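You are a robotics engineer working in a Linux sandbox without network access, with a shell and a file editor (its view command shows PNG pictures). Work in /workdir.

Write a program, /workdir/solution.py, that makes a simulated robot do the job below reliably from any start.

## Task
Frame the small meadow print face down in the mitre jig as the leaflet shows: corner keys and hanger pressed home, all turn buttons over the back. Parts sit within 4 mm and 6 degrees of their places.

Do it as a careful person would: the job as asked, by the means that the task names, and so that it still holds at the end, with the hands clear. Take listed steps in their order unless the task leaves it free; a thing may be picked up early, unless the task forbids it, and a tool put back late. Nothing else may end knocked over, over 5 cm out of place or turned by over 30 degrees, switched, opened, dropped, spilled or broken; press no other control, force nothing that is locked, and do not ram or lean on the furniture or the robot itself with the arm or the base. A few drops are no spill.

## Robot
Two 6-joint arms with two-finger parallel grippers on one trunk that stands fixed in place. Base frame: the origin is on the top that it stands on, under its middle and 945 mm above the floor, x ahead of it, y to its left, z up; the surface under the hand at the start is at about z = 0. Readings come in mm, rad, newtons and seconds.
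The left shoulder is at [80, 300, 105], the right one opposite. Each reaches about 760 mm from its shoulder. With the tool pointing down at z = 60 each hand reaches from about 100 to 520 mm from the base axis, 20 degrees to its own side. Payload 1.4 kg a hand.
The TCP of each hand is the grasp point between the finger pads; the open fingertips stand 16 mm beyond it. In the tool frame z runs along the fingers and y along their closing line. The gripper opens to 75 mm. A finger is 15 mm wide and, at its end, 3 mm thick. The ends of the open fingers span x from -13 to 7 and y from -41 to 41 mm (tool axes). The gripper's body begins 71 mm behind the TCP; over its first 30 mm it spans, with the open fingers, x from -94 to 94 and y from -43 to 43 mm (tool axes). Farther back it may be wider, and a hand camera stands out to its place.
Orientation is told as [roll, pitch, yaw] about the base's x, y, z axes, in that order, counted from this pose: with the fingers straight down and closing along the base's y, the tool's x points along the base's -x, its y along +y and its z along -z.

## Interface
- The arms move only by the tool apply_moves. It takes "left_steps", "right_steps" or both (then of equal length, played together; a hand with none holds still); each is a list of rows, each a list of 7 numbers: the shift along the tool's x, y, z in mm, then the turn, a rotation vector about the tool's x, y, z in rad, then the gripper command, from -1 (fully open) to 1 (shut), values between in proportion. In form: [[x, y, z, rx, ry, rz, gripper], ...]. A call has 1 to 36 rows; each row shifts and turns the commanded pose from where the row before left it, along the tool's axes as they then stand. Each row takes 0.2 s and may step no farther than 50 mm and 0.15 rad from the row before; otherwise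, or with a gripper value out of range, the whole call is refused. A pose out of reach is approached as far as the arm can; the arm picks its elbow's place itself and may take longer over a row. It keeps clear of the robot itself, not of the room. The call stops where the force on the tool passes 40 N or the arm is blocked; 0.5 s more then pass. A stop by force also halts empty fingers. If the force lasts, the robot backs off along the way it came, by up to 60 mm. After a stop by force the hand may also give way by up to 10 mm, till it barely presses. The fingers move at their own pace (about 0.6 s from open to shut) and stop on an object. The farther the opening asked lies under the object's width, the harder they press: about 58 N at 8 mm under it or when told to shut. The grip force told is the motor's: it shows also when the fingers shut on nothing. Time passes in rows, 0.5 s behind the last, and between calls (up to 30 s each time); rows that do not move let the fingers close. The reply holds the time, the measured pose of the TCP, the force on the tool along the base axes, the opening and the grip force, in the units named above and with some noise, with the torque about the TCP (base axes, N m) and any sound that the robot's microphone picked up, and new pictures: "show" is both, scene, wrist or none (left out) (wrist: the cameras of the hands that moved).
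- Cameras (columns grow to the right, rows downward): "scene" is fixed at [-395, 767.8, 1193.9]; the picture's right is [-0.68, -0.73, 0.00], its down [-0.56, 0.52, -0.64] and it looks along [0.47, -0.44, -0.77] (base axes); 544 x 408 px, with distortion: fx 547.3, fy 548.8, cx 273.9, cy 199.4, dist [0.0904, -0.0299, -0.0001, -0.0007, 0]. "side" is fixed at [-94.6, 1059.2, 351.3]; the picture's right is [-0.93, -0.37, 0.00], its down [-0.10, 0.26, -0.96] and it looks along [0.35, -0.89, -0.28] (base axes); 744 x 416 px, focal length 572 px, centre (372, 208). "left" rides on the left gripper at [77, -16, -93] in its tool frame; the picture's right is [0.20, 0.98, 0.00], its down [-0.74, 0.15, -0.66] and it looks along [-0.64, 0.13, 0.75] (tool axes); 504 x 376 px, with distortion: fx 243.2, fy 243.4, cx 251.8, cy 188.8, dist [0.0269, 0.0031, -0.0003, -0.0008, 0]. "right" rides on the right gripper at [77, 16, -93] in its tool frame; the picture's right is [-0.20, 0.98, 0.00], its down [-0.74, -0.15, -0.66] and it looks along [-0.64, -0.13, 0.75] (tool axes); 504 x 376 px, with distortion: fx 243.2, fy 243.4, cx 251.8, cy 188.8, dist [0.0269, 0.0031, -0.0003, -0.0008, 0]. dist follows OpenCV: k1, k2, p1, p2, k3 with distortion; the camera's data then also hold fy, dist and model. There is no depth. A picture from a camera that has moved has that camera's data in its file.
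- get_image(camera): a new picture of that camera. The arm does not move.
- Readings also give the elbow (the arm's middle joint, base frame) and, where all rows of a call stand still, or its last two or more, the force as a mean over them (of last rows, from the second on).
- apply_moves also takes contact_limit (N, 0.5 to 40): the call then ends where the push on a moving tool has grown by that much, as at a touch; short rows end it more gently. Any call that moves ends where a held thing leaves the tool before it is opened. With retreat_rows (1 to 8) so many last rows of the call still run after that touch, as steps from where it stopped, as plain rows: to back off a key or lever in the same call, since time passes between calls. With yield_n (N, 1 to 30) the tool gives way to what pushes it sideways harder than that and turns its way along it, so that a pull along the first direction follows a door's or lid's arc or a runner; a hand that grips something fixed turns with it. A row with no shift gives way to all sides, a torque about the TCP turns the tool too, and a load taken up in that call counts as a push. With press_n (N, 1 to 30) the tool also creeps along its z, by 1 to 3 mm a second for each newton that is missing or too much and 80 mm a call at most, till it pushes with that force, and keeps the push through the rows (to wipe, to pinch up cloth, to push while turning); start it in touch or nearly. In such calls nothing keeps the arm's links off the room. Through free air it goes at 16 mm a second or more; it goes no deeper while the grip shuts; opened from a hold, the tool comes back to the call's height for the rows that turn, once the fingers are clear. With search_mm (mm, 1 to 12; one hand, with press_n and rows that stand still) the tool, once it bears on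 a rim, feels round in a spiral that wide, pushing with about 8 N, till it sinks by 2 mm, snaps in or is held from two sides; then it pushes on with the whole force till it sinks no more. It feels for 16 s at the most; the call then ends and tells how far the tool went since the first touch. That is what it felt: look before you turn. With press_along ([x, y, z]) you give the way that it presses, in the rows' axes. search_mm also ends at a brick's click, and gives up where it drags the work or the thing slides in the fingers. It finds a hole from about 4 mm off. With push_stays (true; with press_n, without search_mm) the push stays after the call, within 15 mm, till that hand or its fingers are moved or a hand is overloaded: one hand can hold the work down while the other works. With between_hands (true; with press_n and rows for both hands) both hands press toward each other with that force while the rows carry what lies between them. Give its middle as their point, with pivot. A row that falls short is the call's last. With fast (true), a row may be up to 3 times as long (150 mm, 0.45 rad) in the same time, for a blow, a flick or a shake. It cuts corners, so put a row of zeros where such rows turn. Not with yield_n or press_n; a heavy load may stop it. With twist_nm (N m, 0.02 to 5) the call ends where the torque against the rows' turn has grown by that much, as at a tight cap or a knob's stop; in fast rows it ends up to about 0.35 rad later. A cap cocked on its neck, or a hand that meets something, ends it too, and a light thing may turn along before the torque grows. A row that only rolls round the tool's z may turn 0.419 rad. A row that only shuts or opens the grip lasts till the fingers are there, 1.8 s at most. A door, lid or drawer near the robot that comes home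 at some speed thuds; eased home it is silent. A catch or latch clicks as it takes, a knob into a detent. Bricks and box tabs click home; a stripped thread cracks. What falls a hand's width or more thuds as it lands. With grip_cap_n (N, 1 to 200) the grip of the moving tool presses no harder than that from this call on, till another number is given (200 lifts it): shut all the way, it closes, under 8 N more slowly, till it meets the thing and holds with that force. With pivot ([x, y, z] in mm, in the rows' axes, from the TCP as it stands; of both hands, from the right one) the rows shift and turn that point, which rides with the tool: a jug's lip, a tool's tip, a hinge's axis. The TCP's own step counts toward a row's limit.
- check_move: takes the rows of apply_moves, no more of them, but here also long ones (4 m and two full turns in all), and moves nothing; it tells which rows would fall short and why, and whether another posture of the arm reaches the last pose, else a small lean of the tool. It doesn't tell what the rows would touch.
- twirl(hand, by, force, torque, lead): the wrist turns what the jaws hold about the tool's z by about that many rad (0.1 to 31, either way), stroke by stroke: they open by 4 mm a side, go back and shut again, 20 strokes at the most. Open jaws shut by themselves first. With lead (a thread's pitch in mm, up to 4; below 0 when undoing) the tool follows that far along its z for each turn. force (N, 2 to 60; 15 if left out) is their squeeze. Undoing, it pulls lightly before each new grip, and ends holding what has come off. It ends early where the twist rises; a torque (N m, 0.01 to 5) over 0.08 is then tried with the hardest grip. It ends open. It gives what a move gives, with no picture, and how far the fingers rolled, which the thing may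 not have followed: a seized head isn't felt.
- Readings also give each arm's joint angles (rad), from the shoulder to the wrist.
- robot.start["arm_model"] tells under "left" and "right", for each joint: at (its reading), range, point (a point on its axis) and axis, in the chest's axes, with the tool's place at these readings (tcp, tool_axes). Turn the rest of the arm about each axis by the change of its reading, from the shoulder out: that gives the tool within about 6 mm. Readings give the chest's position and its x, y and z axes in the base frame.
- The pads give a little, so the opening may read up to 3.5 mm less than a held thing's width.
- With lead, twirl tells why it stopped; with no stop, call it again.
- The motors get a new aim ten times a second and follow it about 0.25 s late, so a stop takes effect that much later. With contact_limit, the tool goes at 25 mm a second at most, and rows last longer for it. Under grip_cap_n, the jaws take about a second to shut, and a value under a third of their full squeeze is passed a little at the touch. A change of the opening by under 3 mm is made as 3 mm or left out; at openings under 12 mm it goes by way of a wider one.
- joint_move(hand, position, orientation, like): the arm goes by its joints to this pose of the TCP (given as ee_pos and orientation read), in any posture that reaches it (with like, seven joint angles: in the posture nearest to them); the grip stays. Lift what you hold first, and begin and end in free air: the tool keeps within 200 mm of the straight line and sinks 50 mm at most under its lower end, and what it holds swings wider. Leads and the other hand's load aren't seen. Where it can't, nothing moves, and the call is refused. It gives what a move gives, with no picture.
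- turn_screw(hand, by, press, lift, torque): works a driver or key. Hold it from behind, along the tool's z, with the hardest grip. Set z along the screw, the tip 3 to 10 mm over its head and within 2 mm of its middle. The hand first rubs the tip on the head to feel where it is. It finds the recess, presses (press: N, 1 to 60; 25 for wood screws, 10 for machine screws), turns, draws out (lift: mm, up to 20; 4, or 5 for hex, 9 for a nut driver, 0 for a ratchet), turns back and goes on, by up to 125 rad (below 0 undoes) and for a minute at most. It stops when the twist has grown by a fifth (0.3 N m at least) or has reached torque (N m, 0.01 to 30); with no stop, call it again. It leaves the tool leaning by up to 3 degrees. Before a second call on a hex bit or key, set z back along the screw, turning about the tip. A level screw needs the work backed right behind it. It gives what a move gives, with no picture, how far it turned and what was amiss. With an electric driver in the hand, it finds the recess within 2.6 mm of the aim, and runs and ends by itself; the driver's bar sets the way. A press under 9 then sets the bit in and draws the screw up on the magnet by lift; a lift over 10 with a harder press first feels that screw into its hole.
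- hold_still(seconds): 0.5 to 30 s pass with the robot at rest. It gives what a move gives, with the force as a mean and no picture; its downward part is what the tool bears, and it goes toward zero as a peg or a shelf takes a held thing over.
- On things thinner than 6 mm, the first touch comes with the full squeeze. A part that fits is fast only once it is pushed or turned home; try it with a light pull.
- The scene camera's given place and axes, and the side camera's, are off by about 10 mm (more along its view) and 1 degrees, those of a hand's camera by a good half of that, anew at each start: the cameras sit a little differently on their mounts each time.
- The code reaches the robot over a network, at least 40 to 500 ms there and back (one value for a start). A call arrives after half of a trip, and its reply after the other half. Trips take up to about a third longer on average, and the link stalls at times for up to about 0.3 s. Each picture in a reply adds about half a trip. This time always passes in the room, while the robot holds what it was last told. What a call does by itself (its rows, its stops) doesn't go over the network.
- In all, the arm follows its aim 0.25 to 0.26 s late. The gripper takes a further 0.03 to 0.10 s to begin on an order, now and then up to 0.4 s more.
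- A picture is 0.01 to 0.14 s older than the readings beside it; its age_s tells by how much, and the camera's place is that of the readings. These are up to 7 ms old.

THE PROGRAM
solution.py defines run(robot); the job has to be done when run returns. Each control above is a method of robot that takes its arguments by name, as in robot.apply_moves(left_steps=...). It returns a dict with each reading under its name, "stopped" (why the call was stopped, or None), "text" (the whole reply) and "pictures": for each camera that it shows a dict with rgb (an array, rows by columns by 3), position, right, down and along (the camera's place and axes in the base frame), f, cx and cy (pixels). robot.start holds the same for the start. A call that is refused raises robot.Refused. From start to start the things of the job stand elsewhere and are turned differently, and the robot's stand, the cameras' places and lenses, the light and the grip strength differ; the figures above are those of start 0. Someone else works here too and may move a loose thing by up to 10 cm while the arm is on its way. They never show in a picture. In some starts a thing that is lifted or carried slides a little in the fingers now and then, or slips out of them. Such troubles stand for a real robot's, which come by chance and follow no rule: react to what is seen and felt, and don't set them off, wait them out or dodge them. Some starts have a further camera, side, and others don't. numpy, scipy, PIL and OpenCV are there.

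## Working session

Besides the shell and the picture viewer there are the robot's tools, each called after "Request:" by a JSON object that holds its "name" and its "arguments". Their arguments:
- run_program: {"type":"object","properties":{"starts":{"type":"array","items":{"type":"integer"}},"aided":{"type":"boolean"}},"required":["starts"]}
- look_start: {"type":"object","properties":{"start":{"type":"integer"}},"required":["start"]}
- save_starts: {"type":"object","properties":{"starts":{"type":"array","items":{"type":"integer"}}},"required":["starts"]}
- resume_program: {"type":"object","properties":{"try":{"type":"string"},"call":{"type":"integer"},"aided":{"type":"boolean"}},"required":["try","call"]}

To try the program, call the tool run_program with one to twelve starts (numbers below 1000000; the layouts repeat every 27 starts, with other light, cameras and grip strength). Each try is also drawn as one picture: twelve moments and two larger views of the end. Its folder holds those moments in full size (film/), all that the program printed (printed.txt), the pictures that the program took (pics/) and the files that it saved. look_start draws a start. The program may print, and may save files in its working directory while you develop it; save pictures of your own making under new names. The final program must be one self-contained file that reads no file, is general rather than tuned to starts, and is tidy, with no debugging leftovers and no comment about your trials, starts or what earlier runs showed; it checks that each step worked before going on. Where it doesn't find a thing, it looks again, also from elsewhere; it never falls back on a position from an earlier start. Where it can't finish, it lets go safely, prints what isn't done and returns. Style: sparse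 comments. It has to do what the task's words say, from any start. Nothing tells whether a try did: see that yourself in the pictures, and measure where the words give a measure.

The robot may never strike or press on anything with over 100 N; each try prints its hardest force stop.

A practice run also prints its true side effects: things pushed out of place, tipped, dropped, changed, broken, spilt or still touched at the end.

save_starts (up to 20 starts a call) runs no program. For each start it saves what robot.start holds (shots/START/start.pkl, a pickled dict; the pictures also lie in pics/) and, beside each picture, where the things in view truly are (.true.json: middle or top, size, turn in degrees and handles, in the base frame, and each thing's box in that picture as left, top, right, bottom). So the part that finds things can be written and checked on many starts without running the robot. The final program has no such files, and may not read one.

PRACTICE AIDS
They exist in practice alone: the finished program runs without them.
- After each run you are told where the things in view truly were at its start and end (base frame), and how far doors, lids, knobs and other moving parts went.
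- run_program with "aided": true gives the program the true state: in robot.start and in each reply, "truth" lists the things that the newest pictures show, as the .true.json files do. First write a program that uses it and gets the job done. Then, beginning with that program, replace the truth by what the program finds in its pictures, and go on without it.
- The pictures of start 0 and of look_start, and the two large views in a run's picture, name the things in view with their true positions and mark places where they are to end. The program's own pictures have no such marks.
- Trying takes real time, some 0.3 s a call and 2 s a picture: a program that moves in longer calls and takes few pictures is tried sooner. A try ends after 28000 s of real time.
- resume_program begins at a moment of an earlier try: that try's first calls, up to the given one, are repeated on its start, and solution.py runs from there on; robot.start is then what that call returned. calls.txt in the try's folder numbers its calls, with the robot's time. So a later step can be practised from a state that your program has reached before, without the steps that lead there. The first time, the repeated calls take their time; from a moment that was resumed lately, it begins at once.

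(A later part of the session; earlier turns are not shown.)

Request:
{"name": "run_program", "arguments": {"starts": [1010,1011,1012,1013,1014,1015,1016,1017,1018,1019]}}

```text
start 1010: the program ran to its end; ended at 1682 s after 992 calls; force stops 0; side effects: none; picture: runs/057_start1010/film.png
truly, at the start (base frame, mm): long walnut moulding middle [255.0, 360.0, 11.0], turned -3.0 degrees; short walnut moulding middle [411.0, 536.0, 11.0], turned 6.0 degrees; long walnut moulding middle [414.0, 598.0, 11.0], turned 2.0 degrees; short walnut moulding middle [418.0, 451.0, 11.0], turned -13.0 degrees; acrylic glazing middle [396.0, -180.0, 70.0], turned 5.0 degrees; window mount middle [402.0, -252.0, 70.0], turned 5.0 degrees; small meadow print middle [393.0, -144.0, 70.0], turned 5.0 degrees; foam filler sheet middle [399.0, -217.0, 70.0], turned 5.0 degrees; hardboard back middle [405.0, -291.0, 70.0], turned 5.0 degrees; dovetail key middle [80.0, -181.0, 8.0], turned -146.0 degrees; dovetail key middle [164.0, -377.0, 8.0], turned -93.0 degrees; dovetail key middle [464.0, -377.0, 8.0], turned 61.0 degrees; dovetail key middle [361.0, -381.0, 8.0], turned 39.0 degrees; press-on hanger middle [221.0, -110.0, 5.0], turned 41.0 degrees; second turn button middle [305.0, 359.0, 26.0], turned to 0.0 degrees (shut 0.0, open 110.0); sixth turn button middle [428.0, 451.0, 26.0], turned to 0.0 degrees (shut 0.0, open 110.0)
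truly, at the end (base frame, mm): long walnut moulding middle [374.0, 115.0, 23.0], turned 90.0 degrees; short walnut moulding middle [301.0, 214.0, 23.0], turned 180.0 degrees; long walnut moulding middle [226.0, 115.0, 23.0], turned -90.0 degrees; short walnut moulding middle [300.0, 15.0, 23.0], turned 0.0 degrees; acrylic glazing middle [300.0, 115.0, 21.0], turned -91.0 degrees; window mount middle [301.0, 114.0, 23.0], turned -90.0 degrees; small meadow print middle [300.0, 115.0, 25.0], turned -91.0 degrees; foam filler sheet middle [302.0, 115.0, 28.0], turned -90.0 degrees; hardboard back middle [301.0, 115.0, 35.0], turned -90.0 degrees; dovetail key middle [226.0, 15.0, 28.0], turned -179.0 degrees; dovetail key middle [226.0, 215.0, 28.0], turned 91.0 degrees; dovetail key middle [375.0, 15.0, 28.0], turned -91.0 degrees; dovetail key middle [375.0, 215.0, 28.0], turned 2.0 degrees; press-on hanger middle [332.0, 115.0, 38.0], turned -89.0 degrees; third turn button middle [301.0, 202.0, 38.0], turned to 90.0 degrees (shut 0.0, open 110.0); fourth turn button middle [239.0, 154.0, 38.0], turned to 89.1 degrees (shut 0.0, open 110.0)
truly, parts that move: second turn button turns from 0 (shut) to 110 (open) degrees: 0 at the start, 0 to 89.4 on the way, 89.4 at the end; sixth turn button turns from 0 (shut) to 110 (open) degrees: 0 at the start, 0 to 89.9 on the way, 89.9 at the end; first turn button turns from 0 (shut) to 110 (open) degrees: 0 at the start, 0 to 89.6 on the way, 89.6 at the end; third turn button turns from 0 (shut) to 110 (open) degrees: 0 at the start, 0 to 90 on the way, 90 at the end; fifth turn button turns from 0 (shut) to 110 (open) degrees: 0 at the start, 0 to 89.1 on the way, 89.1 at the end; fourth turn button turns from 0 (shut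) to 110 (open) degrees: 0 at the start, 0 to 89.3 on the way, 89.1 at the end
The print is framed.

start 1011: the program ran to its end; ended at 1843 s after 986 calls; force stops 0; side effects: none; picture: runs/057_start1011/film.png
truly, at the start (base frame, mm): long walnut moulding middle [290.0, 338.0, 11.0], turned -28.0 degrees; short walnut moulding middle [306.0, 507.0, 11.0], turned -11.0 degrees; long walnut moulding middle [285.0, 640.0, 11.0], turned 22.0 degrees; short walnut moulding middle [353.0, 443.0, 11.0], turned 0.0 degrees; acrylic glazing middle [477.0, -178.0, 70.0], turned 6.0 degrees; window mount middle [484.0, -249.0, 70.0], turned 6.0 degrees; small meadow print middle [473.0, -142.0, 70.0], turned 6.0 degrees; foam filler sheet middle [480.0, -215.0, 70.0], turned 6.0 degrees; hardboard back middle [488.0, -288.0, 70.0], turned 6.0 degrees; dovetail key middle [189.0, -208.0, 8.0], turned -101.0 degrees; dovetail key middle [330.0, -305.0, 8.0], turned -51.0 degrees; dovetail key middle [406.0, -355.0, 8.0], turned -124.0 degrees; dovetail key middle [223.0, -384.0, 8.0], turned -88.0 degrees; press-on hanger middle [243.0, -39.0, 5.0], turned 1.0 degrees; second turn button middle [335.0, 316.0, 26.0], turned to 0.0 degrees (shut 0.0, open 110.0); first turn button middle [265.0, 353.0, 26.0], turned to 0.0 degrees (shut 0.0, open 110.0)
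truly, at the end (base frame, mm): long walnut moulding middle [226.0, 114.0, 23.0], turned -90.0 degrees; short walnut moulding middle [300.0, 15.0, 23.0], turned 0.0 degrees; long walnut moulding middle [374.0, 115.0, 23.0], turned 90.0 degrees; short walnut moulding middle [300.0, 214.0, 23.0], turned 180.0 degrees; small meadow print middle [300.0, 114.0, 25.0], turned -90.0 degrees; foam filler sheet middle [300.0, 116.0, 28.0], turned -90.0 degrees; hardboard back middle [299.0, 114.0, 35.0], turned -90.0 degrees; dovetail key middle [374.0, 215.0, 28.0], turned 2.0 degrees; dovetail key middle [225.0, 214.0, 28.0], turned -88.0 degrees; dovetail key middle [225.0, 15.0, 28.0], turned -179.0 degrees; dovetail key middle [374.0, 15.0, 28.0], turned 90.0 degrees; press-on hanger middle [331.0, 114.0, 38.0], turned -90.0 degrees; sixth turn button middle [300.0, 202.0, 38.0], turned to 90.0 degrees (shut 0.0, open 110.0); first turn button middle [238.0, 154.0, 38.0], turned to 89.5 degrees (shut 0.0, open 110.0); fifth turn button middle [362.0, 154.0, 38.0], turned to 89.6 degrees (shut 0.0, open 110.0); second turn button middle [238.0, 75.0, 38.0], turned to 89.4 degrees (shut 0.0, open 110.0)
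truly, parts that move: second turn button turns from 0 (shut) to 110 (open) degrees: 0 at the start, 0 to 89.5 on the way, 89.4 at the end; first turn button turns from 0 (shut) to 110 (open) degrees: 0 at the start, 0 to 89.5 on the way, 89.5 at the end; sixth turn button turns from 0 (shut) to 110 (open) degrees: 0 at the start, 0 to 90 on the way, 90 at the end; third turn button turns from 0 (shut) to 110 (open) degrees: 0 at the start, 0 to 89.6 on the way, 89.6 at the end; fourth turn button turns from 0 (shut) to 110 (open) degrees: 0 at the start, 0 to 89.6 on the way, 89.6 at the end; fifth turn button turns from 0 (shut) to 110 (open) degrees: 0 at the start, 0 to 89.6 on the way, 89.6 at the end
The print is framed.

start 1012: the program ran to its end; ended at 1657 s after 953 calls; force stops 0; side effects: none; picture: runs/057_start1012/film.png
truly, at the start (base frame, mm): long walnut moulding middle [254.0, 106.0, 11.0], turned 7.0 degrees; short walnut moulding middle [300.0, 301.0, 11.0], turned 8.0 degrees; long walnut moulding middle [311.0, 363.0, 11.0], turned 0.0 degrees; short walnut moulding middle [322.0, 185.0, 11.0], turned 7.0 degrees; acrylic glazing middle [427.0, -398.0, 70.0], turned -5.0 degrees; window mount middle [421.0, -469.0, 70.0], turned -5.0 degrees; small meadow print middle [431.0, -362.0, 70.0], turned -5.0 degrees; foam filler sheet middle [424.0, -435.0, 70.0], turned -5.0 degrees; hardboard back middle [417.0, -509.0, 70.0], turned -5.0 degrees; dovetail key middle [176.0, -436.0, 8.0], turned 22.0 degrees; dovetail key middle [237.0, -352.0, 8.0], turned 72.0 degrees; dovetail key middle [443.0, -283.0, 8.0], turned 72.0 degrees; press-on hanger middle [356.0, -278.0, 5.0], turned 109.0 degrees; fifth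 turn button middle [361.0, 365.0, 26.0], turned to 0.0 degrees (shut 0.0, open 110.0); third turn button middle [310.0, 304.0, 26.0], turned to 0.0 degrees (shut 0.0, open 110.0); sixth turn button middle [332.0, 188.0, 26.0], turned to 0.0 degrees (shut 0.0, open 110.0)
truly, at the end (base frame, mm): long walnut moulding middle [374.0, -86.0, 23.0], turned 90.0 degrees; short walnut moulding middle [300.0, 15.0, 23.0], turned 180.0 degrees; long walnut moulding middle [226.0, -85.0, 23.0], turned -90.0 degrees; short walnut moulding middle [300.0, -185.0, 23.0], turned 0.0 degrees; acrylic glazing middle [301.0, -85.0, 21.0], turned -90.0 degrees; window mount middle [299.0, -84.0, 23.0], turned -90.0 degrees; small meadow print middle [299.0, -84.0, 25.0], turned -90.0 degrees; foam filler sheet middle [300.0, -84.0, 28.0], turned -90.0 degrees; hardboard back middle [299.0, -84.0, 35.0], turned -90.0 degrees; dovetail key middle [375.0, 15.0, 28.0], turned 179.0 degrees; dovetail key middle [374.0, -186.0, 28.0], turned 92.0 degrees; dovetail key middle [226.0, -185.0, 28.0], turned 0.0 degrees; dovetail key middle [225.0, 15.0, 28.0], turned 90.0 degrees; press-on hanger middle [331.0, -84.0, 38.0], turned -89.0 degrees; wave print middle [293.0, 585.0, 21.0], turned -90.0 degrees; slotted sheet holder middle [424.0, -435.0, 13.0], turned -95.0 degrees
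truly, parts that move: fifth turn button turns from 0 (shut) to 110 (open) degrees: 0 at the start, 0 to 89.7 on the way, 89.7 at the end; third turn button turns from 0 (shut) to 110 (open) degrees: 0 at the start, 0 to 89.9 on the way, 89.9 at the end; sixth turn button turns from 0 (shut) to 110 (open) degrees: 0 at the start, 0 to 89.5 on the way, 89.5 at the end; fourth turn button turns from 0 (shut) to 110 (open) degrees: 0 at the start, 0 to 90 on the way, 90 at the end; first turn button turns from 0 (shut) to 110 (open) degrees: 0 at the start, 0 to 89.8 on the way, 89.8 at the end; second turn button turns from 0 (shut) to 110 (open) degrees: 0 at the start, 0 to 90.2 on the way, 90.2 at the end
The print is framed.

start 1013: the program ran to its end; ended at 1872 s after 904 calls; force stops 0; side effects: none; picture: runs/057_start1013/film.png
truly, at the start (base frame, mm): long walnut moulding middle [301.0, 338.0, 11.0], turned 16.0 degrees; short walnut moulding middle [331.0, 545.0, 11.0], turned -6.0 degrees; long walnut moulding middle [484.0, 632.0, 11.0], turned -12.0 degrees; short walnut moulding middle [454.0, 450.0, 11.0], turned -1.0 degrees; acrylic glazing middle [446.0, -178.0, 70.0], turned 2.0 degrees; window mount middle [448.0, -248.0, 70.0], turned 2.0 degrees; small meadow print middle [445.0, -142.0, 70.0], turned 2.0 degrees; foam filler sheet middle [447.0, -215.0, 70.0], turned 2.0 degrees; hardboard back middle [449.0, -289.0, 70.0], turned 2.0 degrees; dovetail key middle [187.0, -70.0, 8.0], turned 149.0 degrees; dovetail key middle [177.0, -209.0, 8.0], turned 80.0 degrees; dovetail key middle [489.0, -352.0, 8.0], turned 55.0 degrees; dovetail key middle [250.0, -262.0, 8.0], turned -7.0 degrees; press-on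 hanger middle [348.0, -63.0, 5.0], turned 49.0 degrees; second turn button middle [348.0, 354.0, 26.0], turned to 0.0 degrees (shut 0.0, open 110.0); slotted sheet holder middle [447.0, -215.0, 13.0], turned -88.0 degrees
truly, at the end (base frame, mm): long walnut moulding middle [374.0, 115.0, 23.0], turned 90.0 degrees; short walnut moulding middle [300.0, 15.0, 23.0], turned 0.0 degrees; long walnut moulding middle [226.0, 115.0, 23.0], turned -90.0 degrees; short walnut moulding middle [301.0, 215.0, 23.0], turned 180.0 degrees; acrylic glazing middle [301.0, 115.0, 21.0], turned -90.0 degrees; window mount middle [299.0, 114.0, 23.0], turned -90.0 degrees; small meadow print middle [300.0, 116.0, 25.0], turned -90.0 degrees; foam filler sheet middle [301.0, 115.0, 28.0], turned -90.0 degrees; hardboard back middle [301.0, 116.0, 35.0], turned -90.0 degrees; dovetail key middle [375.0, 215.0, 28.0], turned 2.0 degrees; dovetail key middle [374.0, 15.0, 28.0], turned -91.0 degrees; dovetail key middle [226.0, 215.0, 28.0], turned -90.0 degrees; press-on hanger middle [333.0, 116.0, 38.0], turned -89.0 degrees; sixth turn button middle [300.0, 202.0, 38.0], turned to 89.9 degrees (shut 0.0, open 110.0); fourth turn button middle [239.0, 154.0, 38.0], turned to 89.6 degrees (shut 0.0, open 110.0); second turn button middle [362.0, 154.0, 38.0], turned to 89.6 degrees (shut 0.0, open 110.0)
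truly, parts that move: second turn button turns from 0 (shut) to 110 (open) degrees: 0 at the start, 0 to 89.6 on the way, 89.6 at the end; first turn button turns from 0 (shut) to 110 (open) degrees: 0 at the start, 0 to 89.6 on the way, 89.6 at the end; sixth turn button turns from 0 (shut) to 110 (open) degrees: 0 at the start, 0 to 89.9 on the way, 89.9 at the end; third turn button turns from 0 (shut) to 110 (open) degrees: 0 at the start, 0 to 89.3 on the way, 89.3 at the end; fourth turn button turns from 0 (shut) to 110 (open) degrees: 0 at the start, 0 to 89.6 on the way, 89.6 at the end; fifth turn button turns from 0 (shut) to 110 (open) degrees: 0 at the start, 0 to 89.5 on the way, 89.5 at the end
The print is framed.

start 1014: the program ran to its end; ended at 1968 s after 1019 calls; force stops 0; side effects: none; picture: runs/057_start1014/film.png
truly, at the start (base frame, mm): long walnut moulding middle [268.0, 167.0, 11.0], turned 35.0 degrees; short walnut moulding middle [344.0, 288.0, 11.0], turned -3.0 degrees; long walnut moulding middle [420.0, 350.0, 11.0], turned -2.0 degrees; short walnut moulding middle [390.0, 440.0, 11.0], turned -4.0 degrees; acrylic glazing middle [474.0, -411.0, 70.0], turned 13.0 degrees; window mount middle [489.0, -482.0, 70.0], turned 13.0 degrees; small meadow print middle [466.0, -376.0, 70.0], turned 13.0 degrees; foam filler sheet middle [482.0, -448.0, 70.0], turned 13.0 degrees; hardboard back middle [498.0, -520.0, 70.0], turned 13.0 degrees; dovetail key middle [332.0, -413.0, 8.0], turned 103.0 degrees; dovetail key middle [229.0, -225.0, 8.0], turned 47.0 degrees; dovetail key middle [296.0, -342.0, 8.0], turned 31.0 degrees; dovetail key middle [306.0, -490.0, 8.0], turned 137.0 degrees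; press-on hanger middle [306.0, -552.0, 5.0], turned -168.0 degrees; third turn button middle [355.0, 289.0, 26.0], turned to 0.0 degrees (shut 0.0, open 110.0); fourth turn button middle [391.0, 353.0, 26.0], turned to 0.0 degrees (shut 0.0, open 110.0)
truly, at the end (base frame, mm): long walnut moulding middle [374.0, -85.0, 23.0], turned 90.0 degrees; short walnut moulding middle [300.0, -185.0, 23.0], turned 0.0 degrees; long walnut moulding middle [226.0, -85.0, 23.0], turned -90.0 degrees; short walnut moulding middle [300.0, 15.0, 23.0], turned -180.0 degrees; acrylic glazing middle [300.0, -85.0, 21.0], turned -90.0 degrees; window mount middle [299.0, -86.0, 23.0], turned -90.0 degrees; small meadow print middle [300.0, -84.0, 25.0], turned -90.0 degrees; foam filler sheet middle [300.0, -83.0, 28.0], turned -90.0 degrees; hardboard back middle [300.0, -85.0, 35.0], turned -90.0 degrees; dovetail key middle [225.0, -185.0, 28.0], turned 180.0 degrees; dovetail key middle [225.0, 15.0, 28.0], turned 90.0 degrees; dovetail key middle [374.0, 15.0, 28.0], turned -180.0 degrees; dovetail key middle [374.0, -185.0, 28.0], turned 91.0 degrees; press-on hanger middle [331.0, -85.0, 38.0], turned -90.0 degrees; wave print middle [293.0, 585.0, 21.0], turned -90.0 degrees; bow print middle [293.0, 675.0, 21.0], turned -90.0 degrees
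truly, parts that move: third turn button turns from 0 (shut) to 110 (open) degrees: 0 at the start, 0 to 89.5 on the way, 89.5 at the end; fourth turn button turns from 0 (shut) to 110 (open) degrees: 0 at the start, 0 to 89.7 on the way, 89.7 at the end; first turn button turns from 0 (shut) to 110 (open) degrees: 0 at the start, 0 to 89.6 on the way, 89.6 at the end; second turn button turns from 0 (shut) to 110 (open) degrees: 0 at the start, 0 to 90.2 on the way, 90.1 at the end; sixth turn button turns from 0 (shut) to 110 (open) degrees: 0 at the start, 0 to 89.4 on the way, 89.4 at the end; fifth turn button turns from 0 (shut) to 110 (open) degrees: 0 at the start, 0 to 90.6 on the way, 90.4 at the end
The print is framed.

start 1015: the program ran to its end; ended at 1466 s after 876 calls; force stops 0; side effects: none; picture: runs/057_start1015/film.png
truly, at the start (base frame, mm): long walnut moulding middle [272.0, 419.0, 11.0], turned -7.0 degrees; short walnut moulding middle [398.0, 496.0, 11.0], turned -10.0 degrees; long walnut moulding middle [493.0, 618.0, 11.0], turned 32.0 degrees; short walnut moulding middle [310.0, 293.0, 11.0], turned -3.0 degrees; acrylic glazing middle [470.0, -217.0, 70.0], turned -2.0 degrees; window mount middle [468.0, -289.0, 70.0], turned -2.0 degrees; small meadow print middle [472.0, -181.0, 70.0], turned -2.0 degrees; foam filler sheet middle [469.0, -254.0, 70.0], turned -2.0 degrees; hardboard back middle [466.0, -328.0, 70.0], turned -2.0 degrees; dovetail key middle [226.0, -157.0, 8.0], turned -56.0 degrees; dovetail key middle [105.0, -70.0, 8.0], turned 158.0 degrees; dovetail key middle [165.0, -180.0, 8.0], turned -35.0 degrees; dovetail key middle [359.0, -88.0, 8.0], turned -21.0 degrees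; press-on hanger middle [323.0, -253.0, 5.0], turned 83.0 degrees; sixth turn button middle [320.0, 294.0, 26.0], turned to 0.0 degrees (shut 0.0, open 110.0); second turn button middle [322.0, 415.0, 26.0], turned to 0.0 degrees (shut 0.0, open 110.0)
truly, at the end (base frame, mm): long walnut moulding middle [374.0, 115.0, 23.0], turned 90.0 degrees; short walnut moulding middle [299.0, 15.0, 23.0], turned 0.0 degrees; long walnut moulding middle [226.0, 115.0, 23.0], turned -90.0 degrees; short walnut moulding middle [300.0, 214.0, 23.0], turned -180.0 degrees; acrylic glazing middle [300.0, 114.0, 21.0], turned -90.0 degrees; window mount middle [299.0, 114.0, 23.0], turned -90.0 degrees; small meadow print middle [300.0, 114.0, 25.0], turned -90.0 degrees; foam filler sheet middle [299.0, 114.0, 28.0], turned -90.0 degrees; hardboard back middle [300.0, 114.0, 35.0], turned -90.0 degrees; dovetail key middle [225.0, 15.0, 28.0], turned 0.0 degrees; dovetail key middle [374.0, 215.0, 28.0], turned -178.0 degrees; dovetail key middle [374.0, 15.0, 28.0], turned -91.0 degrees; dovetail key middle [225.0, 215.0, 28.0], turned 91.0 degrees; press-on hanger middle [331.0, 114.0, 38.0], turned -90.0 degrees; sixth turn button middle [300.0, 202.0, 38.0], turned to 90.0 degrees (shut 0.0, open 110.0); fourth turn button middle [238.0, 154.0, 38.0], turned to 89.8 degrees (shut 0.0, open 110.0)
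truly, parts that move: sixth turn button turns from 0 (shut) to 110 (open) degrees: 0 at the start, 0 to 90 on the way, 90 at the end; second turn button turns from 0 (shut) to 110 (open) degrees: 0 at the start, 0 to 89.7 on the way, 89.7 at the end; first turn button turns from 0 (shut) to 110 (open) degrees: 0 at the start, 0 to 89.8 on the way, 89.8 at the end; third turn button turns from 0 (shut) to 110 (open) degrees: 0 at the start, 0 to 89.6 on the way, 89.6 at the end; fourth turn button turns from 0 (shut) to 110 (open) degrees: 0 at the start, 0 to 89.8 on the way, 89.8 at the end; fifth turn button turns from 0 (shut) to 110 (open) degrees: 0 at the start, 0 to 89.5 on the way, 89.5 at the end
The print is framed.

start 1016: the program ran to its end; ended at 1552 s after 940 calls; force stops 0; side effects: none; picture: runs/057_start1016/film.png
truly, at the start (base frame, mm): long walnut moulding middle [277.0, 144.0, 11.0], turned 16.0 degrees; short walnut moulding middle [446.0, 309.0, 11.0], turned -5.0 degrees; long walnut moulding middle [345.0, 402.0, 11.0], turned 167.0 degrees; short walnut moulding middle [414.0, 230.0, 11.0], turned -1.0 degrees; acrylic glazing middle [415.0, -384.0, 70.0], turned -5.0 degrees; window mount middle [408.0, -456.0, 70.0], turned -5.0 degrees; small meadow print middle [418.0, -348.0, 70.0], turned -5.0 degrees; foam filler sheet middle [411.0, -421.0, 70.0], turned -5.0 degrees; hardboard back middle [404.0, -495.0, 70.0], turned -5.0 degrees; dovetail key middle [138.0, -505.0, 8.0], turned -99.0 degrees; dovetail key middle [238.0, -240.0, 8.0], turned 135.0 degrees; dovetail key middle [461.0, -582.0, 8.0], turned 123.0 degrees; dovetail key middle [159.0, -399.0, 8.0], turned 40.0 degrees; press-on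 hanger middle [360.0, -256.0, 5.0], turned -140.0 degrees; third turn button middle [456.0, 310.0, 26.0], turned to 0.0 degrees (shut 0.0, open 110.0); sixth turn button middle [424.0, 231.0, 26.0], turned to 0.0 degrees (shut 0.0, open 110.0)
truly, at the end (base frame, mm): long walnut moulding middle [374.0, -86.0, 23.0], turned 90.0 degrees; short walnut moulding middle [301.0, 14.0, 23.0], turned 180.0 degrees; long walnut moulding middle [226.0, -85.0, 23.0], turned -90.0 degrees; short walnut moulding middle [300.0, -185.0, 23.0], turned 0.0 degrees; acrylic glazing middle [300.0, -85.0, 21.0], turned -91.0 degrees; window mount middle [300.0, -86.0, 23.0], turned -90.0 degrees; small meadow print middle [299.0, -86.0, 25.0], turned -90.0 degrees; foam filler sheet middle [300.0, -86.0, 28.0], turned -90.0 degrees; hardboard back middle [299.0, -86.0, 35.0], turned -90.0 degrees; dovetail key middle [374.0, -186.0, 28.0], turned 90.0 degrees; dovetail key middle [225.0, -185.0, 28.0], turned -180.0 degrees; dovetail key middle [226.0, 15.0, 28.0], turned -89.0 degrees; dovetail key middle [375.0, 15.0, 28.0], turned 179.0 degrees; press-on hanger middle [331.0, -86.0, 38.0], turned -90.0 degrees; wave print middle [293.0, 585.0, 21.0], turned -90.0 degrees; slotted sheet holder middle [411.0, -421.0, 13.0], turned -95.0 degrees
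truly, parts that move: third turn button turns from 0 (shut) to 110 (open) degrees: 0 at the start, 0 to 89.9 on the way, 89.9 at the end; sixth turn button turns from 0 (shut) to 110 (open) degrees: 0 at the start, 0 to 89.8 on the way, 89.8 at the end; fifth turn button turns from 0 (shut) to 110 (open) degrees: 0 at the start, 0 to 89.7 on the way, 89.7 at the end; fourth turn button turns from 0 (shut) to 110 (open) degrees: 0 at the start, 0 to 89.7 on the way, 89.7 at the end; first turn button turns from 0 (shut) to 110 (open) degrees: 0 at the start, 0 to 90.3 on the way, 90.3 at the end; second turn button turns from 0 (shut) to 110 (open) degrees: 0 at the start, 0 to 90.1 on the way, 90.1 at the end
The print is framed.

start 1017: the program ran to its end; ended at 1650 s after 917 calls; force stops 0; side effects: none; picture: runs/057_start1017/film.png
truly, at the start (base frame, mm): long walnut moulding middle [461.0, 675.0, 11.0], turned 7.0 degrees; short walnut moulding middle [377.0, 520.0, 11.0], turned -18.0 degrees; long walnut moulding middle [395.0, 602.0, 11.0], turned 2.0 degrees; short walnut moulding middle [283.0, 409.0, 11.0], turned -4.0 degrees; acrylic glazing middle [403.0, -204.0, 70.0], turned 1.0 degrees; window mount middle [404.0, -272.0, 70.0], turned 1.0 degrees; small meadow print middle [403.0, -167.0, 70.0], turned 1.0 degrees; foam filler sheet middle [404.0, -239.0, 70.0], turned 1.0 degrees; hardboard back middle [405.0, -313.0, 70.0], turned 1.0 degrees; dovetail key middle [190.0, -96.0, 8.0], turned -145.0 degrees; dovetail key middle [276.0, -280.0, 8.0], turned -48.0 degrees; dovetail key middle [352.0, -386.0, 8.0], turned -73.0 degrees; dovetail key middle [256.0, -69.0, 8.0], turned 139.0 degrees; press-on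 hanger middle [463.0, -381.0, 5.0], turned -100.0 degrees; slotted sheet holder middle [404.0, -239.0, 13.0], turned -89.0 degrees; sixth turn button middle [293.0, 411.0, 26.0], turned to 0.0 degrees (shut 0.0, open 110.0)
truly, at the end (base frame, mm): long walnut moulding middle [226.0, 114.0, 23.0], turned -90.0 degrees; short walnut moulding middle [300.0, 15.0, 23.0], turned 0.0 degrees; long walnut moulding middle [374.0, 114.0, 23.0], turned 90.0 degrees; short walnut moulding middle [300.0, 214.0, 23.0], turned -180.0 degrees; acrylic glazing middle [299.0, 114.0, 21.0], turned -90.0 degrees; window mount middle [301.0, 114.0, 23.0], turned -90.0 degrees; small meadow print middle [300.0, 116.0, 25.0], turned -90.0 degrees; foam filler sheet middle [299.0, 115.0, 28.0], turned -90.0 degrees; hardboard back middle [300.0, 114.0, 35.0], turned -90.0 degrees; dovetail key middle [374.0, 14.0, 28.0], turned 90.0 degrees; dovetail key middle [225.0, 15.0, 28.0], turned 1.0 degrees; dovetail key middle [225.0, 214.0, 28.0], turned -90.0 degrees; dovetail key middle [374.0, 215.0, 28.0], turned -180.0 degrees; press-on hanger middle [331.0, 114.0, 38.0], turned -90.0 degrees; sixth turn button middle [300.0, 202.0, 38.0], turned to 89.7 degrees (shut 0.0, open 110.0); first turn button middle [238.0, 154.0, 38.0], turned to 89.4 degrees (shut 0.0, open 110.0)
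truly, parts that move: sixth turn button turns from 0 (shut) to 110 (open) degrees: 0 at the start, 0 to 89.7 on the way, 89.7 at the end; third turn button turns from 0 (shut) to 110 (open) degrees: 0 at the start, 0 to 89.4 on the way, 89.4 at the end; fourth turn button turns from 0 (shut) to 110 (open) degrees: 0 at the start, 0 to 89.5 on the way, 89.5 at the end; fifth turn button turns from 0 (shut) to 110 (open) degrees: 0 at the start, 0 to 89.7 on the way, 89.7 at the end; first turn button turns from 0 (shut) to 110 (open) degrees: 0 at the start, 0 to 89.4 on the way, 89.4 at the end; second turn button turns from 0 (shut) to 110 (open) degrees: 0 at the start, 0 to 89.3 on the way, 89.3 at the end
The print is framed.

start 1018: the program ran to its end; ended at 1841 s after 924 calls; force stops 0; side effects: none; picture: runs/057_start1018/film.png
truly, at the start (base frame, mm): long walnut moulding middle [274.0, 126.0, 11.0], turned -17.0 degrees; short walnut moulding middle [240.0, 286.0, 11.0], turned -1.0 degrees; long walnut moulding middle [308.0, 374.0, 11.0], turned 1.0 degrees; short walnut moulding middle [490.0, 252.0, 11.0], turned -165.0 degrees; acrylic glazing middle [418.0, -399.0, 70.0], turned 12.0 degrees; window mount middle [433.0, -470.0, 70.0], turned 12.0 degrees; small meadow print middle [411.0, -364.0, 70.0], turned 12.0 degrees; foam filler sheet middle [426.0, -436.0, 70.0], turned 12.0 degrees; hardboard back middle [442.0, -508.0, 70.0], turned 12.0 degrees; dovetail key middle [229.0, -345.0, 8.0], turned 21.0 degrees; dovetail key middle [176.0, -461.0, 8.0], turned -96.0 degrees; dovetail key middle [316.0, -515.0, 8.0], turned -2.0 degrees; dovetail key middle [149.0, -122.0, 8.0], turned -5.0 degrees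; press-on hanger middle [196.0, -503.0, 5.0], turned -79.0 degrees; fifth turn button middle [357.0, 377.0, 26.0], turned to 0.0 degrees (shut 0.0, open 110.0); sixth turn button middle [480.0, 248.0, 26.0], turned to 0.0 degrees (shut 0.0, open 110.0)
truly, at the end (base frame, mm): long walnut moulding middle [374.0, -85.0, 23.0], turned 90.0 degrees; short walnut moulding middle [299.0, -185.0, 23.0], turned 0.0 degrees; long walnut moulding middle [226.0, -85.0, 23.0], turned -90.0 degrees; short walnut moulding middle [300.0, 15.0, 23.0], turned -180.0 degrees; acrylic glazing middle [301.0, -86.0, 21.0], turned -90.0 degrees; window mount middle [299.0, -86.0, 23.0], turned -90.0 degrees; small meadow print middle [298.0, -86.0, 25.0], turned -90.0 degrees; foam filler sheet middle [300.0, -84.0, 28.0], turned -90.0 degrees; hardboard back middle [299.0, -86.0, 35.0], turned -90.0 degrees; dovetail key middle [374.0, 15.0, 28.0], turned 180.0 degrees; dovetail key middle [374.0, -185.0, 28.0], turned -90.0 degrees; dovetail key middle [225.0, -185.0, 28.0], turned 0.0 degrees; dovetail key middle [225.0, 15.0, 28.0], turned 89.0 degrees; press-on hanger middle [330.0, -86.0, 38.0], turned -89.0 degrees; wave print middle [293.0, 585.0, 21.0], turned -90.0 degrees; slotted sheet holder middle [426.0, -436.0, 13.0], turned -78.0 degrees
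truly, parts that move: fifth turn button turns from 0 (shut) to 110 (open) degrees: 0 at the start, 0 to 90.3 on the way, 90.3 at the end; sixth turn button turns from 0 (shut) to 110 (open) degrees: 0 at the start, 0 to 89.3 on the way, 89.3 at the end; fourth turn button turns from 0 (shut) to 110 (open) degrees: 0 at the start, 0 to 89.7 on the way, 89.7 at the end; third turn button turns from 0 (shut) to 110 (open) degrees: 0 at the start, 0 to 89.6 on the way, 89.6 at the end; first turn button turns from 0 (shut) to 110 (open) degrees: 0 at the start, 0 to 90.3 on the way, 90.3 at the end; second turn button turns from 0 (shut) to 110 (open) degrees: 0 at the start, 0 to 89.9 on the way, 89.8 at the end
The print is framed.

start 1019: the program ran to its end; ended at 1579 s after 856 calls; force stops 0; side effects: none; picture: runs/057_start1019/film.png
truly, at the start (base frame, mm): long walnut moulding middle [214.0, 166.0, 11.0], turned 170.0 degrees; short walnut moulding middle [365.0, 299.0, 11.0], turned 0.0 degrees; long walnut moulding middle [385.0, 349.0, 11.0], turned 1.0 degrees; short walnut moulding middle [438.0, 244.0, 11.0], turned -5.0 degrees; acrylic glazing middle [489.0, -376.0, 70.0], turned 0.0 degrees; window mount middle [490.0, -448.0, 70.0], turned 0.0 degrees; small meadow print middle [489.0, -340.0, 70.0], turned 0.0 degrees; foam filler sheet middle [490.0, -413.0, 70.0], turned 0.0 degrees; hardboard back middle [490.0, -487.0, 70.0], turned 0.0 degrees; dovetail key middle [223.0, -368.0, 8.0], turned -130.0 degrees; dovetail key middle [248.0, -592.0, 8.0], turned -48.0 degrees; dovetail key middle [341.0, -327.0, 8.0], turned 69.0 degrees; dovetail key middle [252.0, -245.0, 8.0], turned 87.0 degrees; press-on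 hanger middle [331.0, -501.0, 5.0], turned 59.0 degrees; third turn button middle [375.0, 301.0, 26.0], turned to 0.0 degrees (shut 0.0, open 110.0); fourth turn button middle [356.0, 350.0, 26.0], turned to 0.0 degrees (shut 0.0, open 110.0)
truly, at the end (base frame, mm): long walnut moulding middle [374.0, -85.0, 23.0], turned 90.0 degrees; short walnut moulding middle [300.0, 15.0, 23.0], turned -180.0 degrees; long walnut moulding middle [226.0, -85.0, 23.0], turned -90.0 degrees; short walnut moulding middle [300.0, -184.0, 23.0], turned 0.0 degrees; acrylic glazing middle [300.0, -86.0, 21.0], turned -90.0 degrees; window mount middle [300.0, -86.0, 23.0], turned -90.0 degrees; small meadow print middle [300.0, -86.0, 25.0], turned -90.0 degrees; foam filler sheet middle [300.0, -86.0, 28.0], turned -90.0 degrees; hardboard back middle [300.0, -86.0, 35.0], turned -90.0 degrees; dovetail key middle [375.0, 15.0, 28.0], turned -1.0 degrees; dovetail key middle [374.0, -185.0, 28.0], turned -90.0 degrees; dovetail key middle [225.0, -185.0, 28.0], turned 0.0 degrees; dovetail key middle [225.0, 15.0, 28.0], turned -90.0 degrees; press-on hanger middle [331.0, -86.0, 38.0], turned -90.0 degrees; wave print middle [293.0, 585.0, 21.0], turned -90.0 degrees; sixth turn button middle [300.0, -172.0, 38.0], turned to 89.2 degrees (shut 0.0, open 110.0)
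truly, parts that move: third turn button turns from 0 (shut) to 110 (open) degrees: 0 at the start, 0 to 89.8 on the way, 89.8 at the end; fourth turn button turns from 0 (shut) to 110 (open) degrees: 0 at the start, 0 to 89.9 on the way, 89.9 at the end; second turn button turns from 0 (shut) to 110 (open) degrees: 0 at the start, 0 to 90 on the way, 90 at the end; first turn button turns from 0 (shut) to 110 (open) degrees: 0 at the start, 0 to 90 on the way, 90 at the end; fifth turn button turns from 0 (shut) to 110 (open) degrees: 0 at the start, 0 to 90.3 on the way, 90.3 at the end; sixth turn button turns from 0 (shut) to 110 (open) degrees: 0 at the start, 0 to 89.2 on the way, 89.2 at the end
The print is framed.
```

```bash
cd /workdir && for s in 1011 1013; do ls runs/057_start$s/pics | grep png | wc -l; ls runs/057_start$s/pics | grep png | tail -3; done; grep -a -c "snap" runs/057_start101*/calls.txt; tail -3 runs/057_start1013/calls.txt | cut -c1-200
```

```text
144
966_right.png
979_right.png
995_right.png
130
962_left.png
965_left.png
968_left.png
runs/057_start1010/calls.txt:0
runs/057_start1011/calls.txt:0
runs/057_start1012/calls.txt:0
runs/057_start1013/calls.txt:0
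runs/057_start1014/calls.txt:0
runs/057_start1015/calls.txt:0
runs/057_start1016/calls.txt:0
runs/057_start1017/calls.txt:0
runs/057_start1018/calls.txt:0
runs/057_start1019/calls.txt:0
902 1864.7 s apply_moves
903 1865.2 s get_image
904 1871.8 s apply_moves
```

View /workdir/runs/057_start1011/film.png

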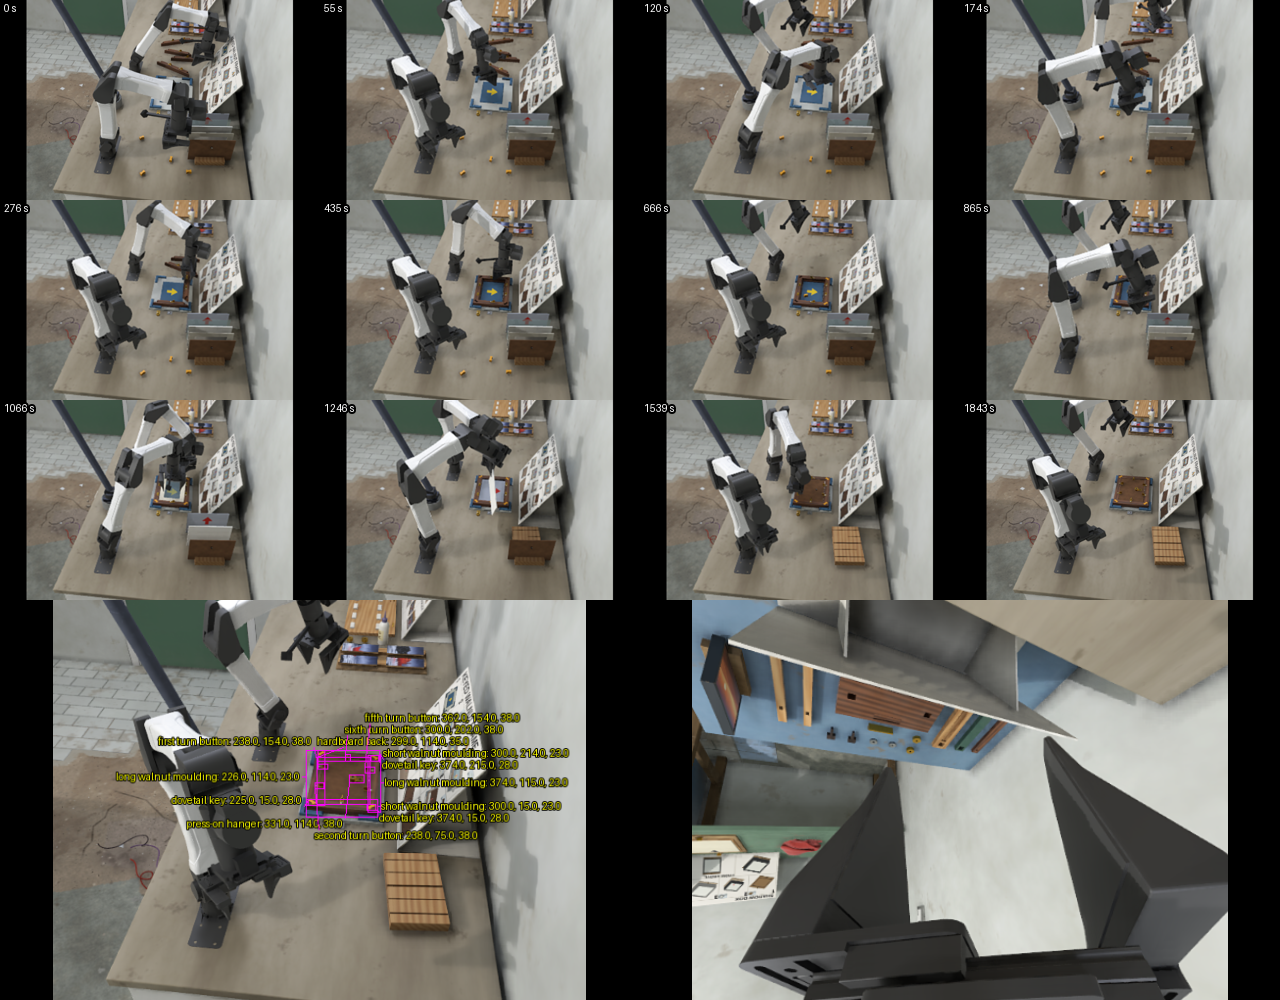

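```bash
cd /workdir && rm -f tmp/a.png && python - <<'EOF'
import glob,cv2,numpy as np
fs=sorted(glob.glob('runs/057_start1013/pics/*.png'),key=lambda f:int(f.split('/')[-1].split('_')[0]))[-9:]
ims=[cv2.imread(f)[::-1,::-1] for f in fs]
cv2.imwrite('tmp/a.png',cv2.resize(np.vstack([np.hstack(ims[i:i+3]) for i in (0,3,6)]),None,fx=.85,fy=.85))
EOF
```

```text
(no output)
```

View /workdir/tmp/a.png

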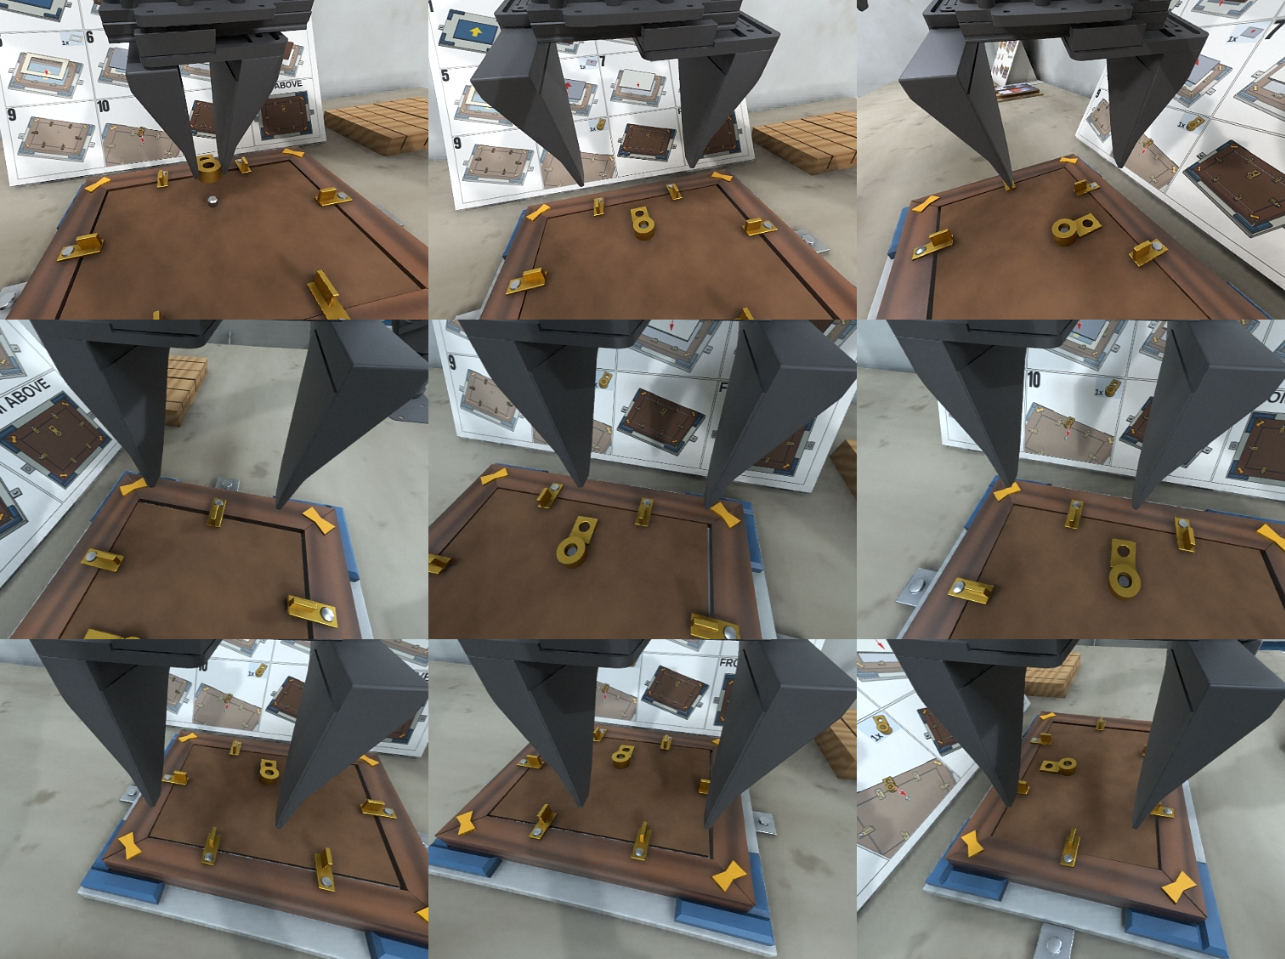

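```bash
cd /workdir && cat runs/057_start101*/calls.txt | sed -E 's/^[0-9]+ [0-9.]+ s //' | sort | uniq -c | sort -rn | head; cat runs/057_start1010/printed.txt; echo; for f in runs/04[4-9]_*/log.txt runs/052_*/log.txt; do grep -a -E "^(<run_path>\.)?(Failed|Short|Slipped|Lost|Blocked|[A-Za-z]*Error)" $f | sort -u | sed "s|^|$f |" | cut -c1-150; done; cat runs/04[6-8]_*/log.txt runs/052_*/log.txt | grep -a TROUBLE | sed -E 's/^\[[^]]*\] //' | cut -c1-60 | sort | uniq -c | sort -rn
```

```text
   8009 apply_moves
   1336 get_image
     22 joint_move
The print is framed.

runs/046_start107/log.txt <run_path>.Failed: the left arm cannot reach
runs/046_start107/log.txt <run_path>.Failed: the left arm finds no way
runs/047_start108/log.txt RuntimeError: too many pictures
runs/048_start118/log.txt <run_path>.Failed: the right arm has no room at its goal
runs/049_start131/log.txt <run_path>.Failed: a long could not be fitted
runs/049_start132/log.txt <run_path>.Failed: not found: short
runs/052_start153/log.txt <run_path>.Failed: not found: key
     10 TROUBLE not home
      6 TROUBLE the left arm cannot reach
      6 TROUBLE something slipped out of the left hand
      4 TROUBLE the key is gone
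      4 TROUBLE the hanger does not go in
      3 TROUBLE the long was missed
      3 TROUBLE the long is gone
      2 TROUBLE the short was missed
      2 TROUBLE the short is gone
      2 TROUBLE the hanger was missed
      2 TROUBLE the hanger is gone
      2 TROUBLE something slipped out of the right hand
      1 TROUBLE the right arm has no room at its goal
      1 TROUBLE the right arm cannot reach
      1 TROUBLE the key was missed
      1 TROUBLE the hanger is not where it was put
      1 TROUBLE no way [('key', array([ 328.64, -143.88,    0.  ]))]
```

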